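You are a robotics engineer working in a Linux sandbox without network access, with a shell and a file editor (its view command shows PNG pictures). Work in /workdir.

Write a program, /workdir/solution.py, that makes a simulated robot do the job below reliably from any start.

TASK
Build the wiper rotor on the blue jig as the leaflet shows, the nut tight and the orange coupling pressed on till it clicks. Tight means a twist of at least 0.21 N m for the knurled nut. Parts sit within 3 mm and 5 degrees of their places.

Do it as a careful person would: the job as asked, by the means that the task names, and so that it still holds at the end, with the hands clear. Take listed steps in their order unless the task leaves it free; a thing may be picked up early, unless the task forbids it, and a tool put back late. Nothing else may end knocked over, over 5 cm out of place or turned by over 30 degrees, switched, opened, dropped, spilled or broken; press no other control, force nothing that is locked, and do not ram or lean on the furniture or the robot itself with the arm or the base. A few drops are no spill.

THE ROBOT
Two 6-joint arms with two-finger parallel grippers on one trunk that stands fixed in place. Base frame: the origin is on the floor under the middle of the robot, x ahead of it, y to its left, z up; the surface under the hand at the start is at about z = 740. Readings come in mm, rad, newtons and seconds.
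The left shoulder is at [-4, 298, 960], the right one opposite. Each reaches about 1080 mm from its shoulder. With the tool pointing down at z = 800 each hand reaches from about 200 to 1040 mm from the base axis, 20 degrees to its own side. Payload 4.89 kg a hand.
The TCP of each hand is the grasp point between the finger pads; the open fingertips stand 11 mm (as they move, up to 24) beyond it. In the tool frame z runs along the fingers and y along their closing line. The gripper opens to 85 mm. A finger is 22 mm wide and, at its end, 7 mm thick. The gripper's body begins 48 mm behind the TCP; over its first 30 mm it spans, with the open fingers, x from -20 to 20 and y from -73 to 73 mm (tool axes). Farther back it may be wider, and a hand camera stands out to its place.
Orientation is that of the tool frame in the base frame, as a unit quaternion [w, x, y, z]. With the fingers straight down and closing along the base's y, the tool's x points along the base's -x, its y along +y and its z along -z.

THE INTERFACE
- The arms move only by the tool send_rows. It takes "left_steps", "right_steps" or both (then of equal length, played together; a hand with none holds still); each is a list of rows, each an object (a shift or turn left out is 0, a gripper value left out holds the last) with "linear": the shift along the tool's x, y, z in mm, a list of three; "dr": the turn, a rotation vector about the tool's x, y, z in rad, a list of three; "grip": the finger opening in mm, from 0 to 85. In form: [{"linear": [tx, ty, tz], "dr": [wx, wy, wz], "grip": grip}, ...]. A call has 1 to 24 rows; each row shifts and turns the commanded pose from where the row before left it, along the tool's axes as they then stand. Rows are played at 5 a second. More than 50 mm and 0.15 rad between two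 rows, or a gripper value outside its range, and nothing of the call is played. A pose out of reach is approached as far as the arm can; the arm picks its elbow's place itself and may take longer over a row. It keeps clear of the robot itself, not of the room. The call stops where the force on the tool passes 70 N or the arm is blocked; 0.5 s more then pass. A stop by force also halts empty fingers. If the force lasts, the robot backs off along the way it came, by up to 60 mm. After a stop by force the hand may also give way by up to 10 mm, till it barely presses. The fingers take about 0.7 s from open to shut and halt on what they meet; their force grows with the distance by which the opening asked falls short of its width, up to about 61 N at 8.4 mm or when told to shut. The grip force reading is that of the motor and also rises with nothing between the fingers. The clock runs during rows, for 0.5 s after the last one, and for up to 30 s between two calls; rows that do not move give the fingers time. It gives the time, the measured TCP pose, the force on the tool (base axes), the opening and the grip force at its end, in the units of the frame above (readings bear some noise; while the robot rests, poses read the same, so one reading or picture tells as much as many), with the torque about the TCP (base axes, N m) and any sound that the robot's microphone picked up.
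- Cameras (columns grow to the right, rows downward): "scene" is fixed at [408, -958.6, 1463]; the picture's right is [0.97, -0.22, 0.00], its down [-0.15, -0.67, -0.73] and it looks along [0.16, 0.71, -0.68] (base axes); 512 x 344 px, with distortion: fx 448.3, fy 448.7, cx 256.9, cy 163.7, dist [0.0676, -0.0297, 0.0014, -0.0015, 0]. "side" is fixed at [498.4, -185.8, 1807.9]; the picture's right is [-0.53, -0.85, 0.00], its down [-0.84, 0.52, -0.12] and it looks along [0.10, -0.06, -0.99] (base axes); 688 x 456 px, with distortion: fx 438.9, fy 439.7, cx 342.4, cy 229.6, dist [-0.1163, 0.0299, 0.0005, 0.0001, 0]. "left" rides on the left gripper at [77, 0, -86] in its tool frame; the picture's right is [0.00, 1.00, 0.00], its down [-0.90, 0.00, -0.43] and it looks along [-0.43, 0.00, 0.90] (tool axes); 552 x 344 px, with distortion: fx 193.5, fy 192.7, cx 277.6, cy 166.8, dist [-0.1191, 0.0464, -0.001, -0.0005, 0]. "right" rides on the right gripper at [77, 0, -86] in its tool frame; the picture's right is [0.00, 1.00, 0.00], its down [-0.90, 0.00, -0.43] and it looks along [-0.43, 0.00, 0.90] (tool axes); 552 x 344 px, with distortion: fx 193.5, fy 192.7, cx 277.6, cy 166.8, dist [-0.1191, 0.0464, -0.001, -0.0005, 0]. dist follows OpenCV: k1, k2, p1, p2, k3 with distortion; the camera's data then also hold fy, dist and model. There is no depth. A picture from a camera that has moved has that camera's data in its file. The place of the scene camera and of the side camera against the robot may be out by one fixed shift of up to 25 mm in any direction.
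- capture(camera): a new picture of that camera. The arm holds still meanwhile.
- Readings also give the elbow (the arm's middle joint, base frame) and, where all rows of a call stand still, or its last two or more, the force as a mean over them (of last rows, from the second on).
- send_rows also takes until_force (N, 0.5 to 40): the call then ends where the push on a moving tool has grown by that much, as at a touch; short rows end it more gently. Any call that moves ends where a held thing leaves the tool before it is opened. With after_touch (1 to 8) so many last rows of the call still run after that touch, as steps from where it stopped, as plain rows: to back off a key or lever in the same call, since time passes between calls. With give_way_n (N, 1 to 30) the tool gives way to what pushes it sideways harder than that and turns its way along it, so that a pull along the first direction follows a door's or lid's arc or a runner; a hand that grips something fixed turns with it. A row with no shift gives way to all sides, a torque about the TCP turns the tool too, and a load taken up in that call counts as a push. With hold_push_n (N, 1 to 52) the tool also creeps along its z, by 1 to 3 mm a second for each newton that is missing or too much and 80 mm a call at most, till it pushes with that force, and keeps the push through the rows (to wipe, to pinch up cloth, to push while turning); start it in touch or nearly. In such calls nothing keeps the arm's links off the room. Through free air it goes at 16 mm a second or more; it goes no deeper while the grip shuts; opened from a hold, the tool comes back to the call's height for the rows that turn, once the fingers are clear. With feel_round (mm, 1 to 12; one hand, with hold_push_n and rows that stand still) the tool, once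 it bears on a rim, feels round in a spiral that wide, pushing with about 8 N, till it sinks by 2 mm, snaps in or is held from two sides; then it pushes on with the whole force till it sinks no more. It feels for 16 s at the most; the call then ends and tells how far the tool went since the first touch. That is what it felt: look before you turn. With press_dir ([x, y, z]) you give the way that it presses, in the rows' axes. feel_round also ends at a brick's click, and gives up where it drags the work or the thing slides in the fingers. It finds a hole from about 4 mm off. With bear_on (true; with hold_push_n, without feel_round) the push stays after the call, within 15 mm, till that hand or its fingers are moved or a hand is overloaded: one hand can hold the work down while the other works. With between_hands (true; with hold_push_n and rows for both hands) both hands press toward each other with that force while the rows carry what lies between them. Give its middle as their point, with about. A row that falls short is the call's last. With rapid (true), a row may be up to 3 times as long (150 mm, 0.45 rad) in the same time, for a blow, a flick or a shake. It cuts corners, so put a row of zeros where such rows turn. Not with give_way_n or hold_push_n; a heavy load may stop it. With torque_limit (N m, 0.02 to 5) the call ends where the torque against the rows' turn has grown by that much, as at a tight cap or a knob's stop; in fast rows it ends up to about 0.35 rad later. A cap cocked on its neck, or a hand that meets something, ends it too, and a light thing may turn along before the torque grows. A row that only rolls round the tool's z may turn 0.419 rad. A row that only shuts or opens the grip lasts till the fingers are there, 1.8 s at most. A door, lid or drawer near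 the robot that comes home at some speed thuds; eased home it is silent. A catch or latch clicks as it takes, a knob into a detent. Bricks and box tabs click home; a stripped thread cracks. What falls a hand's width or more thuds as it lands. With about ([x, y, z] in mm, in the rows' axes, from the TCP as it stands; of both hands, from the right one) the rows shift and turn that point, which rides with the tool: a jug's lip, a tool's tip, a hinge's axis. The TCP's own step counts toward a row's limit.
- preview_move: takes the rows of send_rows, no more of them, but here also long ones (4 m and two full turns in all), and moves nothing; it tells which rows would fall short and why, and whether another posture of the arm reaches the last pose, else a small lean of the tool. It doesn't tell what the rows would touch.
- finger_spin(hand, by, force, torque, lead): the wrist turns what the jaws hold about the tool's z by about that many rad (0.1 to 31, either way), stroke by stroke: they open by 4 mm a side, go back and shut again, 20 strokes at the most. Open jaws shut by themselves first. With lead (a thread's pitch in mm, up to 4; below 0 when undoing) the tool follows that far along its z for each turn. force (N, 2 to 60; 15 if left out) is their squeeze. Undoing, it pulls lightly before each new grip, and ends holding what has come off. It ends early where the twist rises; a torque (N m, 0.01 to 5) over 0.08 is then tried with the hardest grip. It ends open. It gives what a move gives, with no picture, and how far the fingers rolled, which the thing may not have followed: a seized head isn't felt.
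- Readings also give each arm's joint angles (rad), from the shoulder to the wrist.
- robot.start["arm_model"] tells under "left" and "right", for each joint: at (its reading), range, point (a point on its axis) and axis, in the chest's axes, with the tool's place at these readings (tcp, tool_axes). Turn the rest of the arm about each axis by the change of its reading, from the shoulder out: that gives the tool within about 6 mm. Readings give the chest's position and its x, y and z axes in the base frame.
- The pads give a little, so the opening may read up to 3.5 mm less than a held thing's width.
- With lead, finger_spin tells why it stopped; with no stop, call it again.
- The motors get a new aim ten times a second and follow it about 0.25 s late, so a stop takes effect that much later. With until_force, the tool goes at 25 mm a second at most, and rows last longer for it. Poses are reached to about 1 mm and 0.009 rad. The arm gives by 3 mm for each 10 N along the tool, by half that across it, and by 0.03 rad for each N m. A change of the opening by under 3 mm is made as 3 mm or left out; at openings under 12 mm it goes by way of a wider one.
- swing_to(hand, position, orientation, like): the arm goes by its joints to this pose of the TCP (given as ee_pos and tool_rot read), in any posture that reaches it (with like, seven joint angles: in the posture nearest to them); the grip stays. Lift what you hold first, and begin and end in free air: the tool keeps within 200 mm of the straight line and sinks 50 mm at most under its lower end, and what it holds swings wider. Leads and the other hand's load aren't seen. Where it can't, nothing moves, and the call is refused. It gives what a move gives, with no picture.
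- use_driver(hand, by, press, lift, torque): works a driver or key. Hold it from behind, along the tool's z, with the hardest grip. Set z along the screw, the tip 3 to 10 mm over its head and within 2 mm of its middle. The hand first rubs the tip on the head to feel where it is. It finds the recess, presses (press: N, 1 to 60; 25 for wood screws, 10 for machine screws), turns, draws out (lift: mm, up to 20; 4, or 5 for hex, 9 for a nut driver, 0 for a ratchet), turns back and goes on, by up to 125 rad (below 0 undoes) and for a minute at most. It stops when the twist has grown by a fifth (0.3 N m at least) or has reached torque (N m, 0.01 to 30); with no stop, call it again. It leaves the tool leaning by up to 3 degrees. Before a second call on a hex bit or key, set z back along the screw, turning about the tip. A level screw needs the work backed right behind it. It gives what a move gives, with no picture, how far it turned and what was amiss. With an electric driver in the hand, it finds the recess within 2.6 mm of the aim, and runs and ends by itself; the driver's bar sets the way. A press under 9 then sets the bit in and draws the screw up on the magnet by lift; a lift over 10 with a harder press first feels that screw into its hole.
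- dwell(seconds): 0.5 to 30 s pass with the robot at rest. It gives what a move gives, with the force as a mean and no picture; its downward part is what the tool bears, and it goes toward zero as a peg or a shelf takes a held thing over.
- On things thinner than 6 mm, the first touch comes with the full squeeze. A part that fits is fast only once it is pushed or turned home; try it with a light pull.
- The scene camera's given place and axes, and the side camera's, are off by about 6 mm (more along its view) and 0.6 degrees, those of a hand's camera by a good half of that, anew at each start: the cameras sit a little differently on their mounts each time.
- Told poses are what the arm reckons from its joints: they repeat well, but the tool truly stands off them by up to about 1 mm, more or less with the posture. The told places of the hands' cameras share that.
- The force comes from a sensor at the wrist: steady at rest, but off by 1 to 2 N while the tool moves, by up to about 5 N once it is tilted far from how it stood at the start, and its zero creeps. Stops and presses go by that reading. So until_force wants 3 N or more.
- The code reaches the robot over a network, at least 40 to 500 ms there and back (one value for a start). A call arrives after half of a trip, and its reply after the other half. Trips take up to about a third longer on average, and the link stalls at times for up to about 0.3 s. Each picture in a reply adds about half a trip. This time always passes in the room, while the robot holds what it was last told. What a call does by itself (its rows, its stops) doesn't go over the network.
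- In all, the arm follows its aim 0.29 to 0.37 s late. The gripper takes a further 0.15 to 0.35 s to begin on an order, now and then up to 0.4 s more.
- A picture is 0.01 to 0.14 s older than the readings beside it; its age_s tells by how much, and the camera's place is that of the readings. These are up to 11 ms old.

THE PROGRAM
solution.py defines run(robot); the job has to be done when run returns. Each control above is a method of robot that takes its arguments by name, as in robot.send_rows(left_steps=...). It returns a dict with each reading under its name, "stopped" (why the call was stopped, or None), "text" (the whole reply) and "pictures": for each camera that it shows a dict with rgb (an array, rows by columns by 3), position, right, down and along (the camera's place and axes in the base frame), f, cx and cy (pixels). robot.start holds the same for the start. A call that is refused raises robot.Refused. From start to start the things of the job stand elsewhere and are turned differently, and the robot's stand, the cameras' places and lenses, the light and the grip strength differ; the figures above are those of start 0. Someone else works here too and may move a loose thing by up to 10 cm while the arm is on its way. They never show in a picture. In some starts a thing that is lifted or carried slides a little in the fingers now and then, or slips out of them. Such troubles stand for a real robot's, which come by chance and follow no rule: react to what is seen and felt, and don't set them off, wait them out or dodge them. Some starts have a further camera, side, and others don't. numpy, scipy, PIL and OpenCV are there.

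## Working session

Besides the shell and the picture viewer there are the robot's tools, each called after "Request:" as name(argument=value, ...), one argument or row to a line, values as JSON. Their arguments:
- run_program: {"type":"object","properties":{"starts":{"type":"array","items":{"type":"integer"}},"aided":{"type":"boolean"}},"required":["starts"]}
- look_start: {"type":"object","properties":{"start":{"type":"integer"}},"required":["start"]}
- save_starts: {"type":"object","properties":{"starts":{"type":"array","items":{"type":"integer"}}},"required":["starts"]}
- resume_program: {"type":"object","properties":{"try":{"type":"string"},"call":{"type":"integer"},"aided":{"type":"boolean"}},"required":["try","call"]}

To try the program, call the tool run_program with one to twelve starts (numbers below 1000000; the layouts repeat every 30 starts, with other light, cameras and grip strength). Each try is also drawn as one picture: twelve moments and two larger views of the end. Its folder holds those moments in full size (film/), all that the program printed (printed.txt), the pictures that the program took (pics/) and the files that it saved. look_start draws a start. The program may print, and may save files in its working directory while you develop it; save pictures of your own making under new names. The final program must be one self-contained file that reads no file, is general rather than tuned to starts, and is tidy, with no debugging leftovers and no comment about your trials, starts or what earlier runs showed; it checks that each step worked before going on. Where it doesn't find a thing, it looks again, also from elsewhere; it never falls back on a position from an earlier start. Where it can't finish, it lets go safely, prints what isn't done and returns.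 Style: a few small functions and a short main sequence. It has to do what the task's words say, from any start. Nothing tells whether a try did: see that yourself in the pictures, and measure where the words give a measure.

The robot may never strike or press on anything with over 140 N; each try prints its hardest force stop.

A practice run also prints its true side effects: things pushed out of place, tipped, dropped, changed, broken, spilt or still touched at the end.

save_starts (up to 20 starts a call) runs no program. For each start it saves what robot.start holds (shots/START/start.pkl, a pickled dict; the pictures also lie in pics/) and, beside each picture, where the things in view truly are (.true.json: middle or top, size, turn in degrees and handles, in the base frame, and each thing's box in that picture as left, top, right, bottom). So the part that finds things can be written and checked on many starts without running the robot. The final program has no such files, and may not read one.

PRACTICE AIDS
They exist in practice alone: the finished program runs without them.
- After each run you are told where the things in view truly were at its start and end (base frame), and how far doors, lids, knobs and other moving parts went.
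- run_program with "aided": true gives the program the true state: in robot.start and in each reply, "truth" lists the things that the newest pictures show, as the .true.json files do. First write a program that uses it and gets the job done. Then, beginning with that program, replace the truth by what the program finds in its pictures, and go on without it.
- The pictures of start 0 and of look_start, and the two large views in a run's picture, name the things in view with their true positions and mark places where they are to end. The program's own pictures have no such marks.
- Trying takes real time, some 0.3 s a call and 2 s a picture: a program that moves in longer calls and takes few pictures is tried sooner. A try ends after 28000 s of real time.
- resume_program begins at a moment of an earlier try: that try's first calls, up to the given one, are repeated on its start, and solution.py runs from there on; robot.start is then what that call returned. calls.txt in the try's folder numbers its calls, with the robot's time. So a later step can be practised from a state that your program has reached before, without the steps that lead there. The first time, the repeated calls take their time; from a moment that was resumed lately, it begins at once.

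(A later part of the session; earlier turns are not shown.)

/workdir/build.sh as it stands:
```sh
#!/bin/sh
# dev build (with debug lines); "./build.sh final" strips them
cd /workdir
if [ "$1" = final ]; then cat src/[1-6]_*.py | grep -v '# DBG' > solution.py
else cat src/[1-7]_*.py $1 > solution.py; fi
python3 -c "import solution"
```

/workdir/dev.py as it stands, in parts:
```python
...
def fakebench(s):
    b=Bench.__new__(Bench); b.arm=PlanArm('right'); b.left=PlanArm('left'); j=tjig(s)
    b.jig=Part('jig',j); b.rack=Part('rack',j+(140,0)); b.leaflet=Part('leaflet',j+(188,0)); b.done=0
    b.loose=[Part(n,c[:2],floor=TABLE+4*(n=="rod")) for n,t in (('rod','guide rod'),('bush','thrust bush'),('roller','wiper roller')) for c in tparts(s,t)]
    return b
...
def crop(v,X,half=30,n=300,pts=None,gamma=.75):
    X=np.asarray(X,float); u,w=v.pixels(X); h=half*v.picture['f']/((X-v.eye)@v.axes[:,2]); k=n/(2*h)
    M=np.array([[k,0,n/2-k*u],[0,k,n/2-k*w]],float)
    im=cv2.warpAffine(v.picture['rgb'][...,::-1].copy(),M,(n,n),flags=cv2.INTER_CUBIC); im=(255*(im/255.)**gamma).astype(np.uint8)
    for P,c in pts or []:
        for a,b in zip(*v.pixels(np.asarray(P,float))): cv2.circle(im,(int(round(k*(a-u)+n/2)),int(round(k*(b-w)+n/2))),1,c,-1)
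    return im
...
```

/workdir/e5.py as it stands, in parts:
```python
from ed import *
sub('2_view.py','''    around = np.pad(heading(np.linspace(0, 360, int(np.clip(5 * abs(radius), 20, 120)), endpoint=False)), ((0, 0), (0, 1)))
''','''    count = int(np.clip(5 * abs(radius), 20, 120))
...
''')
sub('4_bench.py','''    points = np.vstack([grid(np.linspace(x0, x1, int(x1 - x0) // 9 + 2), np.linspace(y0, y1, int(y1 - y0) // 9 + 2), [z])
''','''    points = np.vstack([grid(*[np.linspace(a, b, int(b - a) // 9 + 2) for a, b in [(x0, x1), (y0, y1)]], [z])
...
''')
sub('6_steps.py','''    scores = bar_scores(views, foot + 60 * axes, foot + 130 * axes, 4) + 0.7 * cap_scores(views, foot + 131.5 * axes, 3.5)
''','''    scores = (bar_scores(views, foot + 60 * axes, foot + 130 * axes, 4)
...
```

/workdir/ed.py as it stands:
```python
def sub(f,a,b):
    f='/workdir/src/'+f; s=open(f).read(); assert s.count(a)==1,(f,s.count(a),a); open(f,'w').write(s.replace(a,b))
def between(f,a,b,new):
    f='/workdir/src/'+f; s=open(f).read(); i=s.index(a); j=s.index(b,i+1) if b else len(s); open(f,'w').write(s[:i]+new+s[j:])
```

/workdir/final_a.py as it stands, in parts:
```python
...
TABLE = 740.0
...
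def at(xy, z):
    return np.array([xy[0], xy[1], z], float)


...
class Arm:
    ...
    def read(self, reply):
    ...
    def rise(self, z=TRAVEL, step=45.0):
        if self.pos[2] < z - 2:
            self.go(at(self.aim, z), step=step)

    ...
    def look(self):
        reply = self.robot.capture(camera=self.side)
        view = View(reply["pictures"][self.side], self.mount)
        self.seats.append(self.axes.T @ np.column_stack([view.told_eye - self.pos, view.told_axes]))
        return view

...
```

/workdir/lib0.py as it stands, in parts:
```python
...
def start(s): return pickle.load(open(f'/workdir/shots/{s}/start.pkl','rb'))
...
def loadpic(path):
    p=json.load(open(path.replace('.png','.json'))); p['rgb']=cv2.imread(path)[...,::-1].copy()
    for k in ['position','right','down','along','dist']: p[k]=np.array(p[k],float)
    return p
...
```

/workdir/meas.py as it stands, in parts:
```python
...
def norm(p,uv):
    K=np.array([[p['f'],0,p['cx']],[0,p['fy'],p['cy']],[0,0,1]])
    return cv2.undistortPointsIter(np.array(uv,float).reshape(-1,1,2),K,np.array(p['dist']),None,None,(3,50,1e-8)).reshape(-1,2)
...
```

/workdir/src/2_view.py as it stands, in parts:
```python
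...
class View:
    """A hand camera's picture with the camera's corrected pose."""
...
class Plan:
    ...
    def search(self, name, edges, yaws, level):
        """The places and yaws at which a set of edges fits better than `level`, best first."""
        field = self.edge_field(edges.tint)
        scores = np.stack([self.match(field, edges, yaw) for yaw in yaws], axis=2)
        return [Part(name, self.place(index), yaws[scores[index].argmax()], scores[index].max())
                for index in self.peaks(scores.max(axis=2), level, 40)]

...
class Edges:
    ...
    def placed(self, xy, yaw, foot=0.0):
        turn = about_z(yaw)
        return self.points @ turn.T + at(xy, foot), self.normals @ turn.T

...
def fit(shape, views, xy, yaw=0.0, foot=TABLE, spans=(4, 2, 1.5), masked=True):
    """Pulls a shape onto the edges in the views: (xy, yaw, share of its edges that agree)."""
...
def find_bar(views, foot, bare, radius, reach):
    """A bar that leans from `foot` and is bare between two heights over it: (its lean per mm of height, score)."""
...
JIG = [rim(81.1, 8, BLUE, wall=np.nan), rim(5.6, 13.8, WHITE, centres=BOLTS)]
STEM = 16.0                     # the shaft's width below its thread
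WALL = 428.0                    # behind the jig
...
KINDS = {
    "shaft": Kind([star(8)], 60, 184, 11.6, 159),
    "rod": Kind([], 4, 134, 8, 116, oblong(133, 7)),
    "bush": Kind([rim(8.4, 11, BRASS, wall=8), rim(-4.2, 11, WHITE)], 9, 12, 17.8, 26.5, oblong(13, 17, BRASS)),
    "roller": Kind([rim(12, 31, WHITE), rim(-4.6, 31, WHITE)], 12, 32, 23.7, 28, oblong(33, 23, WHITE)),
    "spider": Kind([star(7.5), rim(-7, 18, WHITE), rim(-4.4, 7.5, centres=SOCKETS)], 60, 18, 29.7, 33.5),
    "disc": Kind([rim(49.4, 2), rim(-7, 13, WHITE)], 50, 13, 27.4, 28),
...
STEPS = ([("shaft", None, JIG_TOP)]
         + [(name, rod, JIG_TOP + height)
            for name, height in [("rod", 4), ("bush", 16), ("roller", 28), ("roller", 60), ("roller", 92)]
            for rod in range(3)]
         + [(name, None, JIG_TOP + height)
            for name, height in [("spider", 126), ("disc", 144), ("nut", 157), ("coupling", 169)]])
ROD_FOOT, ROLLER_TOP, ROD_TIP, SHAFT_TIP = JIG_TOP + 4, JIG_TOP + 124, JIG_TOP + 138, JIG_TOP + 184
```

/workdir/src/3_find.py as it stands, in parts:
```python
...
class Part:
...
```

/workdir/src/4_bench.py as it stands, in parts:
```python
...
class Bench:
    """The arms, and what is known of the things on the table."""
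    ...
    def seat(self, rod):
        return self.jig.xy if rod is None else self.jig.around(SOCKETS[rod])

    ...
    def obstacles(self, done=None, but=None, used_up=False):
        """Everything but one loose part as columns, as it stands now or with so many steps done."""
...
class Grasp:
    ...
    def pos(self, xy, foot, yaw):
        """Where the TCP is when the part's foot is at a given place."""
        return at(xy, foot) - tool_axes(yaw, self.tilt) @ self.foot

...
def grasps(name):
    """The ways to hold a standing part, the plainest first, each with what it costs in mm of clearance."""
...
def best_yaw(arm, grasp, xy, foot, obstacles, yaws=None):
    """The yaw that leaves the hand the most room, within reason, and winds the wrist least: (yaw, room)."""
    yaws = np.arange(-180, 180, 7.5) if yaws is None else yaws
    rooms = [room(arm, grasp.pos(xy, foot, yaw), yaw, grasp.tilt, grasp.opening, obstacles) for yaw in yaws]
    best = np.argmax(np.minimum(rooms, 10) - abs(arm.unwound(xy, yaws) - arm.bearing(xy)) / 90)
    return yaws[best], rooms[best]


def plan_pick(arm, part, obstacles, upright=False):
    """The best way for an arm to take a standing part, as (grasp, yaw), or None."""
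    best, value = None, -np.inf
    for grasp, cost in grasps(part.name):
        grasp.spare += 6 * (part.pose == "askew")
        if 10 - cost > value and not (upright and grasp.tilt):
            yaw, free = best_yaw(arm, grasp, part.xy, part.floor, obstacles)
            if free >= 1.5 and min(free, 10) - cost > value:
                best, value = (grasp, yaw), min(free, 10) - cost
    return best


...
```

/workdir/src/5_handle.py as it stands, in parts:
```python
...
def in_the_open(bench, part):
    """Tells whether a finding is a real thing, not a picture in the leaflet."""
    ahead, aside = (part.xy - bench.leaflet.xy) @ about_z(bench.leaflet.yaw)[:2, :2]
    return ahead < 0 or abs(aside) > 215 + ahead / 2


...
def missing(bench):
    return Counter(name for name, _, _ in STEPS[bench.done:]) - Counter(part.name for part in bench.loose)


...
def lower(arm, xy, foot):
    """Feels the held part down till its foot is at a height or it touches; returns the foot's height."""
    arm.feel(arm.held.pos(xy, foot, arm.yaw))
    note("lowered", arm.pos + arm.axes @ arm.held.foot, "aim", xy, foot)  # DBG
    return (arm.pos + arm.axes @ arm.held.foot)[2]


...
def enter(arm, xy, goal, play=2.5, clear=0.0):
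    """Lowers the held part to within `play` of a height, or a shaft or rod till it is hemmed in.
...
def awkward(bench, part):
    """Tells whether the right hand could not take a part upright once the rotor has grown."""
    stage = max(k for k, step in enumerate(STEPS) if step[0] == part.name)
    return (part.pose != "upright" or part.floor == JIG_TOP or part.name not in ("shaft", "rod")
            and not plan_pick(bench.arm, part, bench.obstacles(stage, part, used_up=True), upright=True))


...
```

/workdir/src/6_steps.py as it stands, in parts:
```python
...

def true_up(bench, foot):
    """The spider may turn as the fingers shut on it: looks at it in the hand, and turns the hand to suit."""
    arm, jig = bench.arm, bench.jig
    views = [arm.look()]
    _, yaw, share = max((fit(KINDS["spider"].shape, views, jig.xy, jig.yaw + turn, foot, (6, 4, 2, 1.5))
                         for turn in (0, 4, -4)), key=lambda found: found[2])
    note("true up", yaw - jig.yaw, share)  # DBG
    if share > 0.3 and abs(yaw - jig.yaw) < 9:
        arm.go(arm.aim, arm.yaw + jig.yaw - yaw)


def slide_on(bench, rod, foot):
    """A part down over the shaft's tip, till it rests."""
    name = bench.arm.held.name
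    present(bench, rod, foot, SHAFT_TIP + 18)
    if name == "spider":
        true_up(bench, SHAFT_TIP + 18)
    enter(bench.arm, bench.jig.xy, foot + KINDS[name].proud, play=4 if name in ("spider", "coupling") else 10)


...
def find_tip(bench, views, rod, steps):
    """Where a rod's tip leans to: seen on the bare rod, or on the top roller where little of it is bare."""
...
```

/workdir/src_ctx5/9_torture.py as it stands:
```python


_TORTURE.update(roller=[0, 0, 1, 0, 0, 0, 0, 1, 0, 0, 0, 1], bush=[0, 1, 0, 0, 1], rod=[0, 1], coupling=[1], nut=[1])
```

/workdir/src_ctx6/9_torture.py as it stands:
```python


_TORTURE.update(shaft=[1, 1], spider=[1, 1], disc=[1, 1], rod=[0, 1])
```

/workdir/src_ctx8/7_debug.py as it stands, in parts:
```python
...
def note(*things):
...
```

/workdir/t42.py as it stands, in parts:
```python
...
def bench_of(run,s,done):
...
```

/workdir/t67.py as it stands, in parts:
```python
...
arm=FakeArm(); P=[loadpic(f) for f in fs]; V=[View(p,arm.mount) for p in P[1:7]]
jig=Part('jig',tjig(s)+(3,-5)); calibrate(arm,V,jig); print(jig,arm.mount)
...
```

View /workdir/v/a.png

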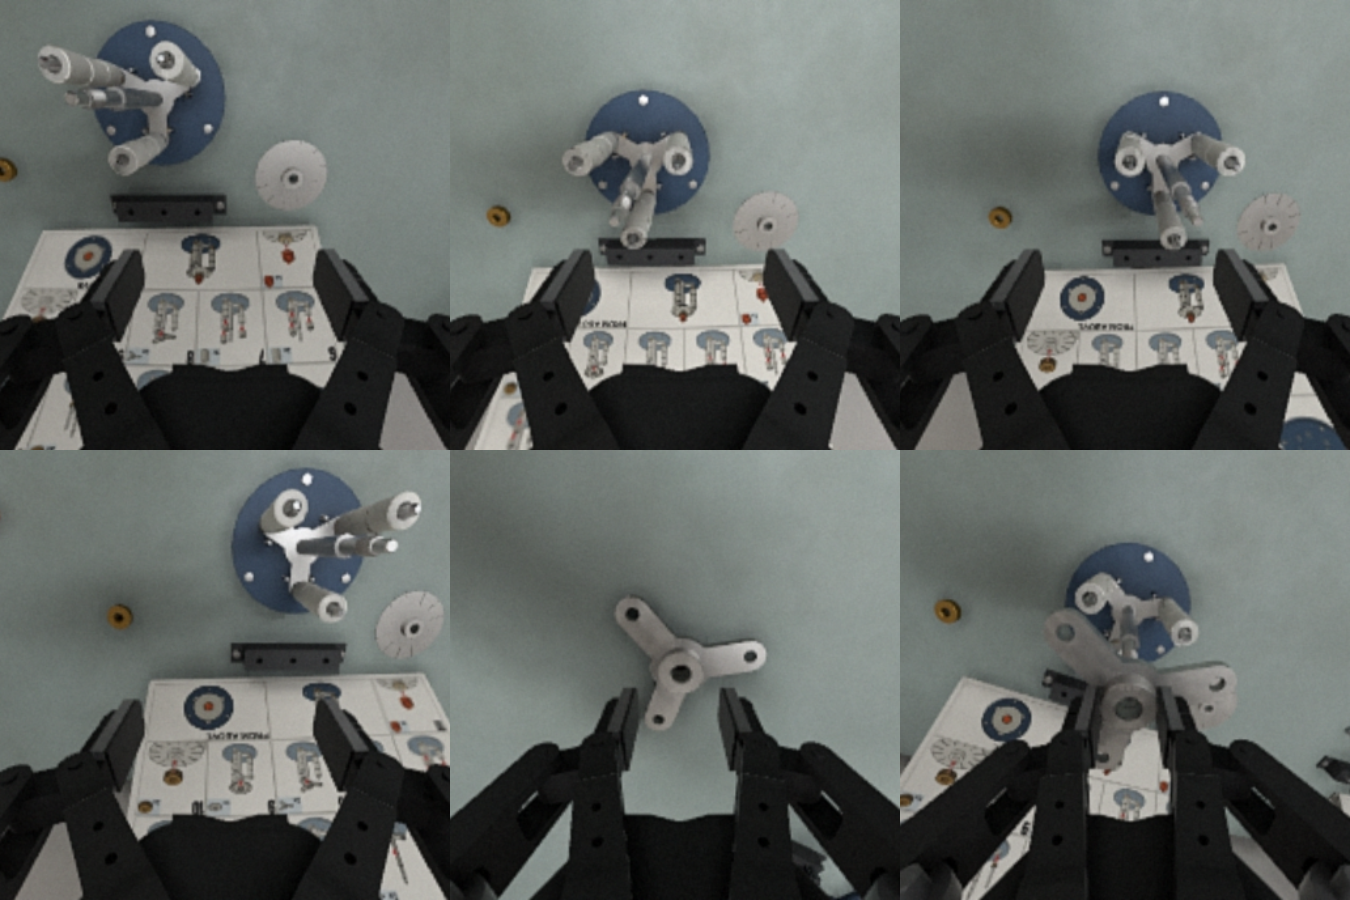

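```bash
cd /workdir && cat src/9_res.py; cat res.sh; cat >> t67.py <<'E'
b=fakebench(s); b.jig=jig
W=[View(p,arm.mount) for p in P[95:99]]
print('tips first',[(find_tip(b,W,k,STEPS[:16]).xy-b.seat(k),round(find_tip(b,W,k,STEPS[:16]).score,2)) for k in range(3)])
k2=[k for k,c in enumerate(C) if c.startswith('682')][0]
W2=[View(p,arm.mount) for p in P[k2-5:k2-1]]
print('tips second',[(find_tip(b,W2,k,STEPS[:16]).xy-b.seat(k)) for k in range(3)])
print('shaft',find_bar(W,at(jig.xy,750),(20,125),8,.03))
tiles=[]
for k in range(3):
    tiles.append(np.hstack([crop(v,at(b.seat(k),880),half=22,n=300,pts=[([at(b.seat(k),886)],(0,0,255)),(KINDS['roller'].shape[0].placed(b.seat(k),0,842)[0],(0,255,0))]) for v in W]))
cv2.imwrite('v/a.png',np.vstack(tiles))
E
python3 t67.py | tail -3
```

```text
def resume(robot, done):
    if "arm_model" not in robot.start:
        robot.start["arm_model"] = {"left": {"point": [[60.0, 420.0, 0.0]]}, "right": {"point": [[60.0, -420.0, 0.0]]}}
    bench = Bench(robot)
    bench.done = done
    try:
        bench.arm.rise()
        bench.arm.grip(85)
        prepare(bench)
        bench.done -= 1
        in_place(bench, False) if 3 < done < 17 else None
        bench.done += 1
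        for _ in range(3):
            try:
                make_room(bench)
                break
            except Lost as why:
                note("LOST", str(why)); tidy(bench); survey(bench)
        for name, _, _ in STEPS[done:_UNTIL]:
            fit_next(bench)
            if name == "nut":
                tighten(bench)
            if name == "coupling":
                press_home(bench)
            bench.done += 1
        print("done")
    except (Trouble, robot.Refused) as why:
        note("STOPPED", str(why))
        print("Stopped", why)
    let_go(bench)


def find_jig(arm):
    arm.look_from(at((540, -250), TABLE + 420), 0)
    return np.array(_JIG, float)


def run(robot):
    resume(robot, _DONE)
#!/bin/sh
# res.sh START DONE UNTIL : builds the resume test
cd /workdir; ./build.sh src/9_res.py
python3 -c "
from dev import tjig
print('_JIG, _DONE, _UNTIL =', (tjig($1)+1).tolist(), ',$2,$3')" >> solution.py
tips first [(array([-1.51, -0.77]), np.float64(0.59)), (array([-0.93, -0.2 ]), np.float64(0.73)), (array([-0.55,  0.04]), np.float64(0.63))]
tips second [array([-0.25, -1.23]), array([ 0.07, -0.66]), array([ 0.38, -0.77])]
shaft (array([-0.  ,  0.01]), np.float64(0.6961344237435267))
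```

View /workdir/v/a.png

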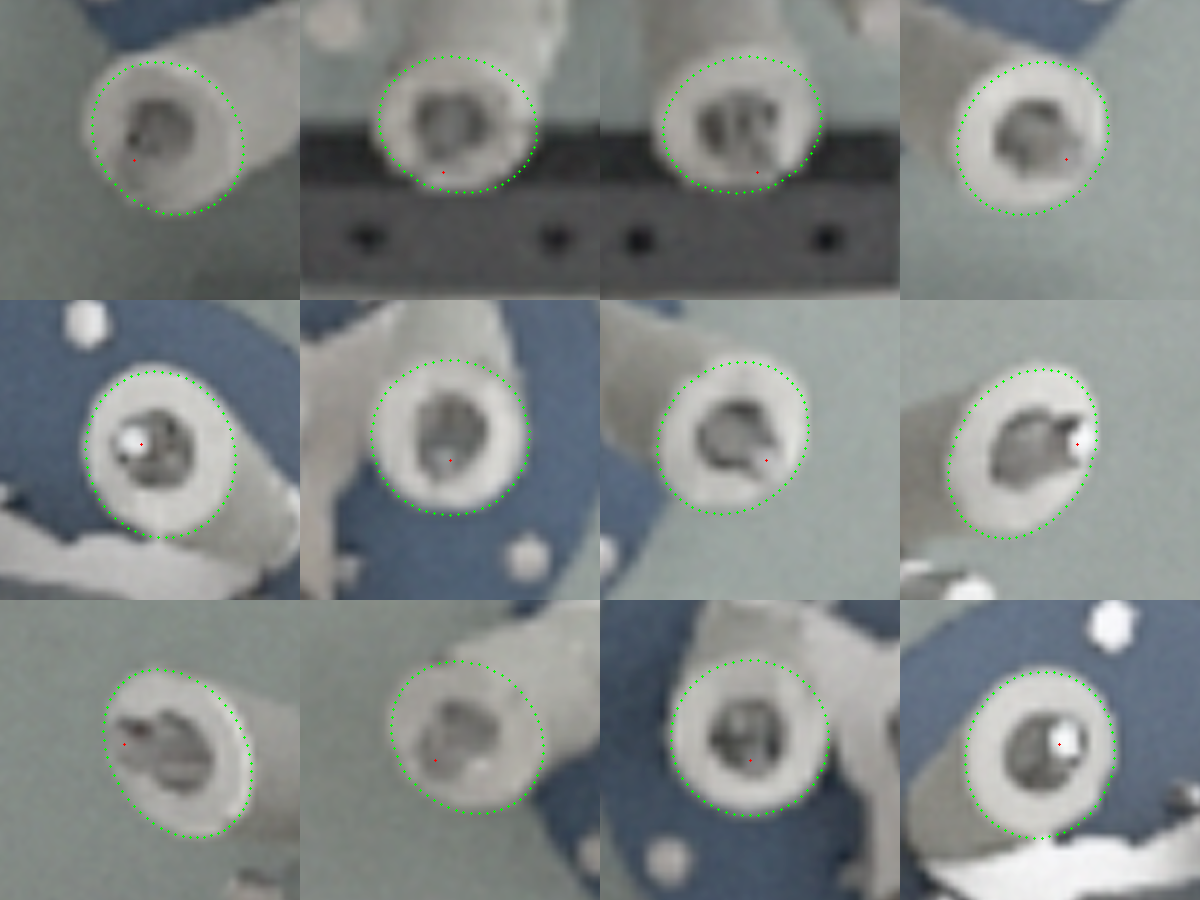

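```bash
cd /workdir && cat > src/9_sp.py <<'E'


def run(robot):
    if "arm_model" not in robot.start:
        robot.start["arm_model"] = {"left": {"point": [[60.0, 420.0, 0.0]]}, "right": {"point": [[60.0, -420.0, 0.0]]}}
    bench = Bench(robot)
    arm = bench.arm
    arm.held = next(grasps("spider"))[0]
    xy = np.array([625.66, -300.41])
    note(arm.pos, arm.yaw, arm.tilt, arm.width)
    arm.look()
    try:
        for k in range(2):
            lower(arm, xy, 874); arm.look()
            arm.rise(arm.pos[2] + 6, step=10)
        enter(arm, xy, 876, play=4)
    except Lost as why:
        note("LOST", str(why))
    arm.look()
E
./build.sh src/9_sp.py
```

```text
(no output)
```

Request:
resume_program(
  try="runs/037_start303",
  call=562,
)

```text
start 303: the program ran to its end; ended at 1108 s after 54 calls; force stops 0; side effects: rotor spider is still touched; picture: runs/038_start303/film.png
truly, at the start (base frame, mm): rotor shaft middle [384.0, -195.0, 832.0], turned 95.0 degrees; guide rod middle [765.0, -255.0, 811.0], turned -90.0 degrees; thrust bush middle [428.0, -702.0, 746.0], turned -107.0 degrees; wiper roller middle [540.0, -176.0, 756.0], turned 149.0 degrees; wiper roller middle [510.0, -578.0, 756.0], turned -46.0 degrees; wiper roller middle [563.0, -538.0, 756.0], turned -67.0 degrees; guide rod middle [765.0, -300.0, 811.0], turned -90.0 degrees; thrust bush middle [554.0, -455.0, 746.0], turned -16.0 degrees; wiper roller middle [673.0, -426.0, 756.0], turned 121.0 degrees; wiper roller middle [613.0, -395.0, 756.0], turned 117.0 degrees; wiper roller middle [719.0, -479.0, 756.0], turned -164.0 degrees; guide rod middle [765.0, -345.0, 811.0], turned -90.0 degrees; thrust bush middle [588.0, -122.0, 746.0],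 turned 151.0 degrees; wiper roller middle [652.0, -534.0, 756.0], turned 96.0 degrees; wiper roller middle [660.0, -626.0, 756.0], turned -85.0 degrees; wiper roller middle [487.0, -512.0, 756.0], turned 116.0 degrees
truly, at the end (base frame, mm): rotor shaft middle [620.0, -290.0, 842.0], turned 30.0 degrees; guide rod middle [602.0, -259.0, 821.0], turned -117.0 degrees; thrust bush middle [601.0, -342.0, 772.0], turned -135.0 degrees; wiper roller middle [603.0, -260.0, 794.0], turned -125.0 degrees; wiper roller middle [602.0, -259.0, 858.0], turned -31.0 degrees; wiper roller middle [674.0, -302.0, 858.0], turned -38.0 degrees; guide rod middle [674.0, -301.0, 821.0], turned -45.0 degrees; thrust bush middle [674.0, -301.0, 772.0], turned 4.0 degrees; wiper roller middle [674.0, -301.0, 794.0], turned 113.0 degrees; wiper roller middle [601.0, -341.0, 794.0], turned 121.0 degrees; wiper roller middle [675.0, -301.0, 826.0], turned -129.0 degrees; guide rod middle [602.0, -342.0, 821.0], turned -57.0 degrees; thrust bush middle [602.0, -259.0, 772.0], turned -129.0 degrees; wiper roller middle [602.0, -342.0, 826.0], turned 21.0 degrees; wiper roller middle [602.0, -343.0, 858.0], turned -32.0 degrees; wiper roller middle [602.0, -260.0, 826.0], turned -119.0 degrees
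```

```bash
cd /workdir && cp final_a.py solution.py && cut -c1-130 runs/038_start303/log.txt | head -60; ls runs/038_start303/pics | head -20
```

```text
#0 [626.1, -300.1, 986.2] 19.7 -0.13 29.6
#2     right [626.2, -299.8, 953.0] F [0.0, 1.3, -2.3] w 29.6 [] stopped in row 10 (right hand): TOUCH
#3     width changed 29.6 28.7
#3     right [625.3, -299.9, 921.3] F [-0.8, 2.8, -2.8] w 28.7 [] stopped in row 10 (right hand): TOUCH
#3 lowered [625.23, -299.91, 887.8] aim [625.66, -300.41] 874
#6     right [625.3, -299.9, 921.3] F [-0.5, 2.4, -2.3] w 28.7 [] stopped in row 4 (right hand): TOUCH
#7     right [625.3, -299.9, 921.3] F [0.2, 2.4, -2.3] w 28.7 [] stopped in row 3 (right hand): TOUCH
#7 lowered [625.29, -299.83, 887.8] aim [625.66, -300.41] 874
#11     right [625.3, -300.4, 921.4] F [-0.3, 3.1, -2.6] w 28.7 [] stopped in row 4 (right hand): TOUCH
#12     right [625.7, -300.7, 921.2] F [-0.5, 3.0, -3.4] w 28.7 [] stopped in row 3 (right hand): TOUCH
#12 lowered [625.61, -300.58, 887.7] aim [625.66, -300.41] 874
#15     right [626.4, -300.0, 920.9] F [-2.2, 2.2, -2.6] w 28.7 [] stopped in row 4 (right hand): TOUCH
#16     right [626.7, -299.9, 920.7] F [-3.4, 2.4, -2.3] w 28.7 [] stopped in row 2 (right hand): TOUCH
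#16 lowered [626.58, -299.99, 887.2] aim [627.54, -299.73] 874
#19     right [625.3, -300.4, 920.8] F [0.4, 1.1, -1.8] w 28.7 [] stopped in row 5 (right hand): TOUCH
#20     right [625.3, -300.4, 920.9] F [0.5, 1.6, -2.2] w 28.7 [] stopped in row 3 (right hand): TOUCH
#20 lowered [625.49, -300.3, 887.4] aim [623.78, -301.09] 874
#23     right [625.0, -299.4, 920.9] F [0.8, 0.1, -2.9] w 28.7 [] stopped in row 4 (right hand): TOUCH
#24     right [625.0, -299.5, 920.8] F [0.3, -0.6, -2.0] w 28.7 [] stopped in row 3 (right hand): TOUCH
#24 lowered [625.2, -299.47, 887.3] aim [624.98, -298.53] 874
#27     right [625.9, -301.6, 920.5] F [-1.3, 2.9, -3.5] w 28.7 [] stopped in row 4 (right hand): TOUCH
#28     right [625.6, -301.1, 920.3] F [-0.7, 3.1, -3.0] w 28.7 [] stopped in row 2 (right hand): TOUCH
#28 lowered [625.7, -300.88, 886.8] aim [626.34, -302.29] 874
#31     right [628.5, -300.1, 920.7] F [-4.6, 1.8, -2.1] w 28.7 [] stopped in row 4 (right hand): TOUCH
#32     right [628.4, -299.9, 920.3] F [-4.1, 1.8, -1.8] w 28.7 [] stopped in row 3 (right hand): TOUCH
#32 lowered [628.45, -299.82, 886.8] aim [628.95, -299.22] 874
#35     right [624.7, -300.8, 926.0] F [1.5, 3.7, -2.2] w 28.7 [] stopped in row 3 (right hand): TOUCH
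#36     right [624.5, -300.9, 925.7] F [2.0, 4.0, -3.6] w 28.7 [] stopped in row 3 (right hand): TOUCH
#36 lowered [625.07, -300.66, 892.21] aim [622.37, -301.6] 874
#39     right [626.3, -298.3, 919.7] F [-1.1, -0.6, -2.8] w 28.7 [] stopped in row 5 (right hand): TOUCH
#40     right [626.4, -298.5, 919.3] F [-0.7, -0.7, -2.8] w 29.2 [] stopped in row 3 (right hand): TOUCH
#40 lowered [626.87, -298.49, 885.8] aim [627.15, -297.24] 874
#43     right [625.3, -301.8, 925.1] F [1.0, 4.3, -3.7] w 28.7 [] stopped in row 3 (right hand): TOUCH
#44     right [625.0, -301.3, 920.8] F [1.6, 4.6, -3.2] w 28.7 [] stopped in row 4 (right hand): TOUCH
#44 lowered [625.49, -301.01, 887.3] aim [624.17, -303.58] 874
#47     right [622.9, -300.1, 919.6] F [2.6, 0.4, -2.4] w 28.7 [] stopped in row 4 (right hand): TOUCH
#48     right [622.8, -300.1, 919.6] F [2.7, -0.3, -2.6] w 28.7 [] stopped in row 3 (right hand): TOUCH
#48 lowered [623.47, -300.05, 886.11] aim [622.49, -298.92] 874
#51     right [627.0, -301.1, 919.4] F [-2.4, 2.3, -2.1] w 28.7 [] stopped in row 4 (right hand): TOUCH
#52     right [626.9, -300.8, 919.3] F [-2.7, 2.2, -1.9] w 28.7 [] stopped in row 3 (right hand): TOUCH
#52 lowered [627.27, -300.6, 885.8] aim [628.83, -301.9] 874
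#53 LOST the spider did not go into its place
621_right.json
621_right.png
625_right.json
625_right.png
629_right.json
629_right.png
676_right.json
676_right.png
```

```bash
cd /workdir && cat > t68.py <<'E'
from t42 import *
mount=np.array([-0.24,5.08,-3.08,-0.3,-0.09,0.22]); xy=np.array([625.66,-300.41]); tiles=[]
for n,z in ((621,952.5),(625,887.8),(629,887.8),(676,892)):
    v=View(loadpic(f'runs/038_start303/pics/{n}_right.png'),mount)
    r=[fit(KINDS['spider'].shape,[v],xy,d,z,(6,4,2,1.5)) for d in (0,4,-4)]
    print(n,[(np.round(x[0]-xy,1).tolist(),round(float(x[1]),1),round(float(x[2]),2)) for x in r])
    tiles.append(crop(v,at(xy,z+8),half=70,n=350,pts=[(np.vstack([e.placed(xy,0,z)[0] for e in KINDS['spider'].shape]),(0,0,255))]))
cv2.imwrite('v/a.png',np.hstack(tiles))
# width against the turn of the grasp
R=[]
for f in glob.glob('runs/0[23]*_start*/log.txt'):
    L=open(f).read().splitlines()
    for k,l in enumerate(L):
        m=re.search(r'hover spider .* yaw ([-\d.]+) tilt 0',l)
        if m and k+2<len(L) and 'gripped' in L[k+1] and 'present spider' in L[k+2]:
            w=float(re.search(r'gripped \[.*?\] \[.*?\] ([\d.]+)',L[k+1])[1]); y=float(L[k+2].split()[3])
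            R.append(((-y+60)%120-60,w))
R=np.array(sorted(R)); print(' '.join('%.0f:%.1f'%tuple(r) for r in R))
E
python3 t68.py
```

```text
621 [([-0.1, -0.1], -0.3, 0.66), ([-0.1, -0.1], -0.3, 0.68), ([-0.1, -0.1], -0.3, 0.66)]
625 [([-2.9, -1.4], 0.6, 0.51), ([-2.0, -0.7], 1.9, 0.51), ([0.1, -2.2], -5.6, 0.32)]
629 [([-3.3, -1.6], -0.1, 0.51), ([-0.1, 0.2], 4.5, 0.73), ([-2.4, -0.9], -7.9, 0.41)]
676 [([-2.4, -3.2], -1.2, 0.52), ([0.4, -1.5], 2.6, 0.52), ([-2.4, -3.1], -1.2, 0.55)]
-58:30.1 -58:30.1 -54:29.7 -54:29.6 -52:29.5 -40:29.5 -40:29.6 -39:29.7 -38:29.6 -35:29.6 -32:30.0 -31:30.0 -30:30.0 -28:30.0 -26:30.0 -25:30.0 -25:29.9 -24:29.7 -22:29.7 -20:29.4 -20:29.6 -20:29.3 -18:29.3 -16:29.2 -16:29.1 -13:29.2 -13:29.1 -1:30.1 2:30.0 2:30.1 2:30.0 3:30.1 3:30.0 4:30.0 4:29.9 7:29.5 10:29.5 13:29.2 15:28.8 15:28.8 29:29.9 36:29.6 51:29.6 51:29.6 52:29.6 52:29.6 54:29.6 54:29.6 55:29.7 55:29.6 55:30.0 55:30.0 56:30.0 56:30.0 57:29.9 57:30.0
```

View /workdir/v/a.png

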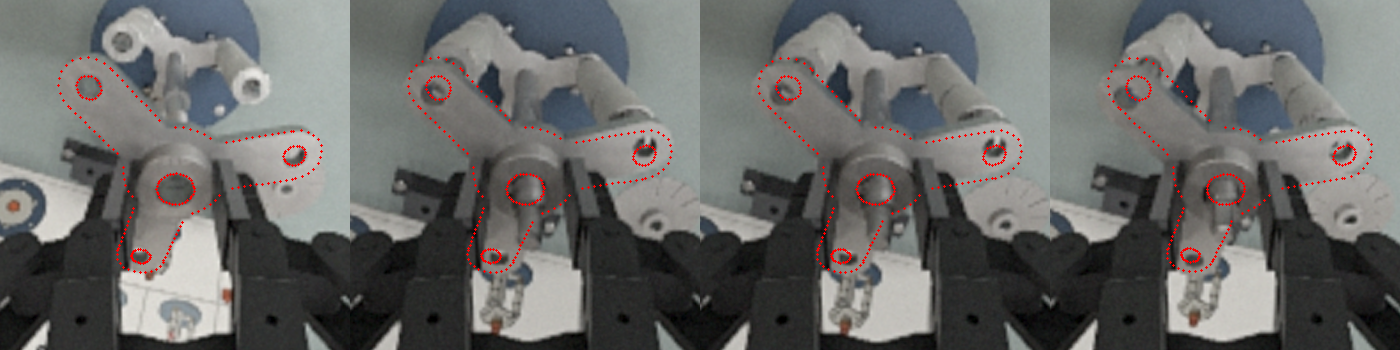

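```bash
cd /workdir && cat > e6.py <<'E'
from ed import *
between('6_steps.py','def true_up(','def slide_on(','')
sub('6_steps.py','''    if name == "spider":
        true_up(bench, SHAFT_TIP + 18)
''','')
sub('4_bench.py','''    best, value = None, -np.inf
    for grasp, cost in grasps(part.name):''','''    best, value = None, -np.inf
    yaws = part.yaw + FLATS if (part.name, part.pose) == ("spider", "upright") else None
    for grasp, cost in grasps(part.name):''')
sub('4_bench.py','best_yaw(arm, grasp, part.xy, part.floor, obstacles)','best_yaw(arm, grasp, part.xy, part.floor, obstacles, yaws)')
sub('2_view.py','''STEM = 16.0 ''','''FLATS = np.arange(15, 360, 30)  # of the spider's hub; held by its corners, it would turn in the fingers
STEM = 16.0 ''')
sub('2_view.py','18, 29.7, 33.5)','18, 29.3, 33.5)')
E
python3 e6.py && cat > t69.py <<'E'
from t42 import *
import dev
for run,ss in ((33,range(210,219)),(34,range(219,230)),(36,range(230,240))):
  for s in ss:
    L=open(f'runs/{run:03d}_start{s}/log.txt').read().splitlines()
    b=bench_of(run,s,0); f=[l for l in L if ' found ' in l][0]; b.loose=[]
    for n,x,y,yaw,sc in re.findall(r'(\w+) \[ *([-\d.]+) +([-\d.]+) *\] yaw ([-\d.]+) sc ([-\d.]+)',f):
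        p=Part(n,np.array([float(x),float(y)]),float(yaw),float(sc),TABLE+4*(n=='rod'))
        if p.score>(0.5 if n=='rod' else .33) and np.linalg.norm(p.xy-b.jig.xy)>85 and in_the_open(b,p) and missing(b)[n]: b.loose.append(p)
    sp=[p for p in b.loose if p.name=='spider']
    if not sp: print(s,'none'); continue
    sp=sp[0]; out=[]
    for fl in (np.arange(15,360,30),np.arange(0,360,7.5)):
        dev.FLATS=fl; a=awkward(b,sp)
        out.append((a,[(lambda w: w and w[0].tilt)(plan_pick(arm,sp,b.obstacles(but=sp))) for arm in (b.arm,b.left)]))
    if out[0]!=out[1] or out[0][0]: print(s,sp.xy,out)
E
python3 t69.py
```

```text
211 [759.  131.5] [(True, [10, 0]), (True, [10, 0])]
226 [853.9 144. ] [(True, [26, 0]), (True, [34, 0])]
236 [851.3 -56.8] [(True, [10, 18]), (True, [10, 18])]
```

```bash
cd /workdir && for f in $(grep -l "spider slipped\|TORTURE spider" runs/*/log.txt); do echo $f $(grep -c "spider slipped\|TORTURE spider" $f) $(grep -h "TORTURE spider" $f | cut -c1-60) "|" $(tail -1 $(dirname $f)/printed.txt | cut -c1-100); done; echo; cat runs/0[23]*/log.txt | grep -o "the [a-z]* slipped" | sort | uniq -c; cat src/9_torture.py
```

```text
runs/026_start125/log.txt 2 #529 TORTURE spider [652.4, -7.0, 828.7] #586 TORTURE spider [646.3, -77.5, 993.2] | Stopped: the disc could not be fitted. Not done: disc, nut, coupling
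runs/026_start128/log.txt 2 #696 TORTURE spider [585.9, -6.2, 837.8] #754 TORTURE spider [643.2, -134.9, 992.7] | Stopped: the disc could not be fitted. Not done: disc, nut, coupling
runs/026_start144/log.txt 2 #813 TORTURE spider [628.4, -97.8, 837.9] #870 TORTURE spider [630.7, -97.6, 993.6] | The rotor is built, the nut is tight and the coupling has clicked.
runs/026_start149/log.txt 1 #836 TORTURE spider [725.5, -250.0, 992.4] | The rotor is built, the nut is tight and the coupling has clicked.
runs/034_start222/log.txt 1 | The rotor is built, the nut is tight and the coupling has clicked.

      6 the bush slipped
      3 the coupling slipped
      4 the disc slipped
      3 the nut slipped
      4 the rod slipped
     15 the roller slipped
      3 the shaft slipped
      1 the spider slipped


_TORTURE.update(shaft=[1, 1, 1, 1])
_UNTIL = 1
_fit_next = fit_next


def fit_next(bench):
    if bench.done >= _UNTIL:
        raise Trouble("practice ends here")
    _fit_next(bench)
```

```bash
cd /workdir && ./build.sh
```

```text
(no output)
```

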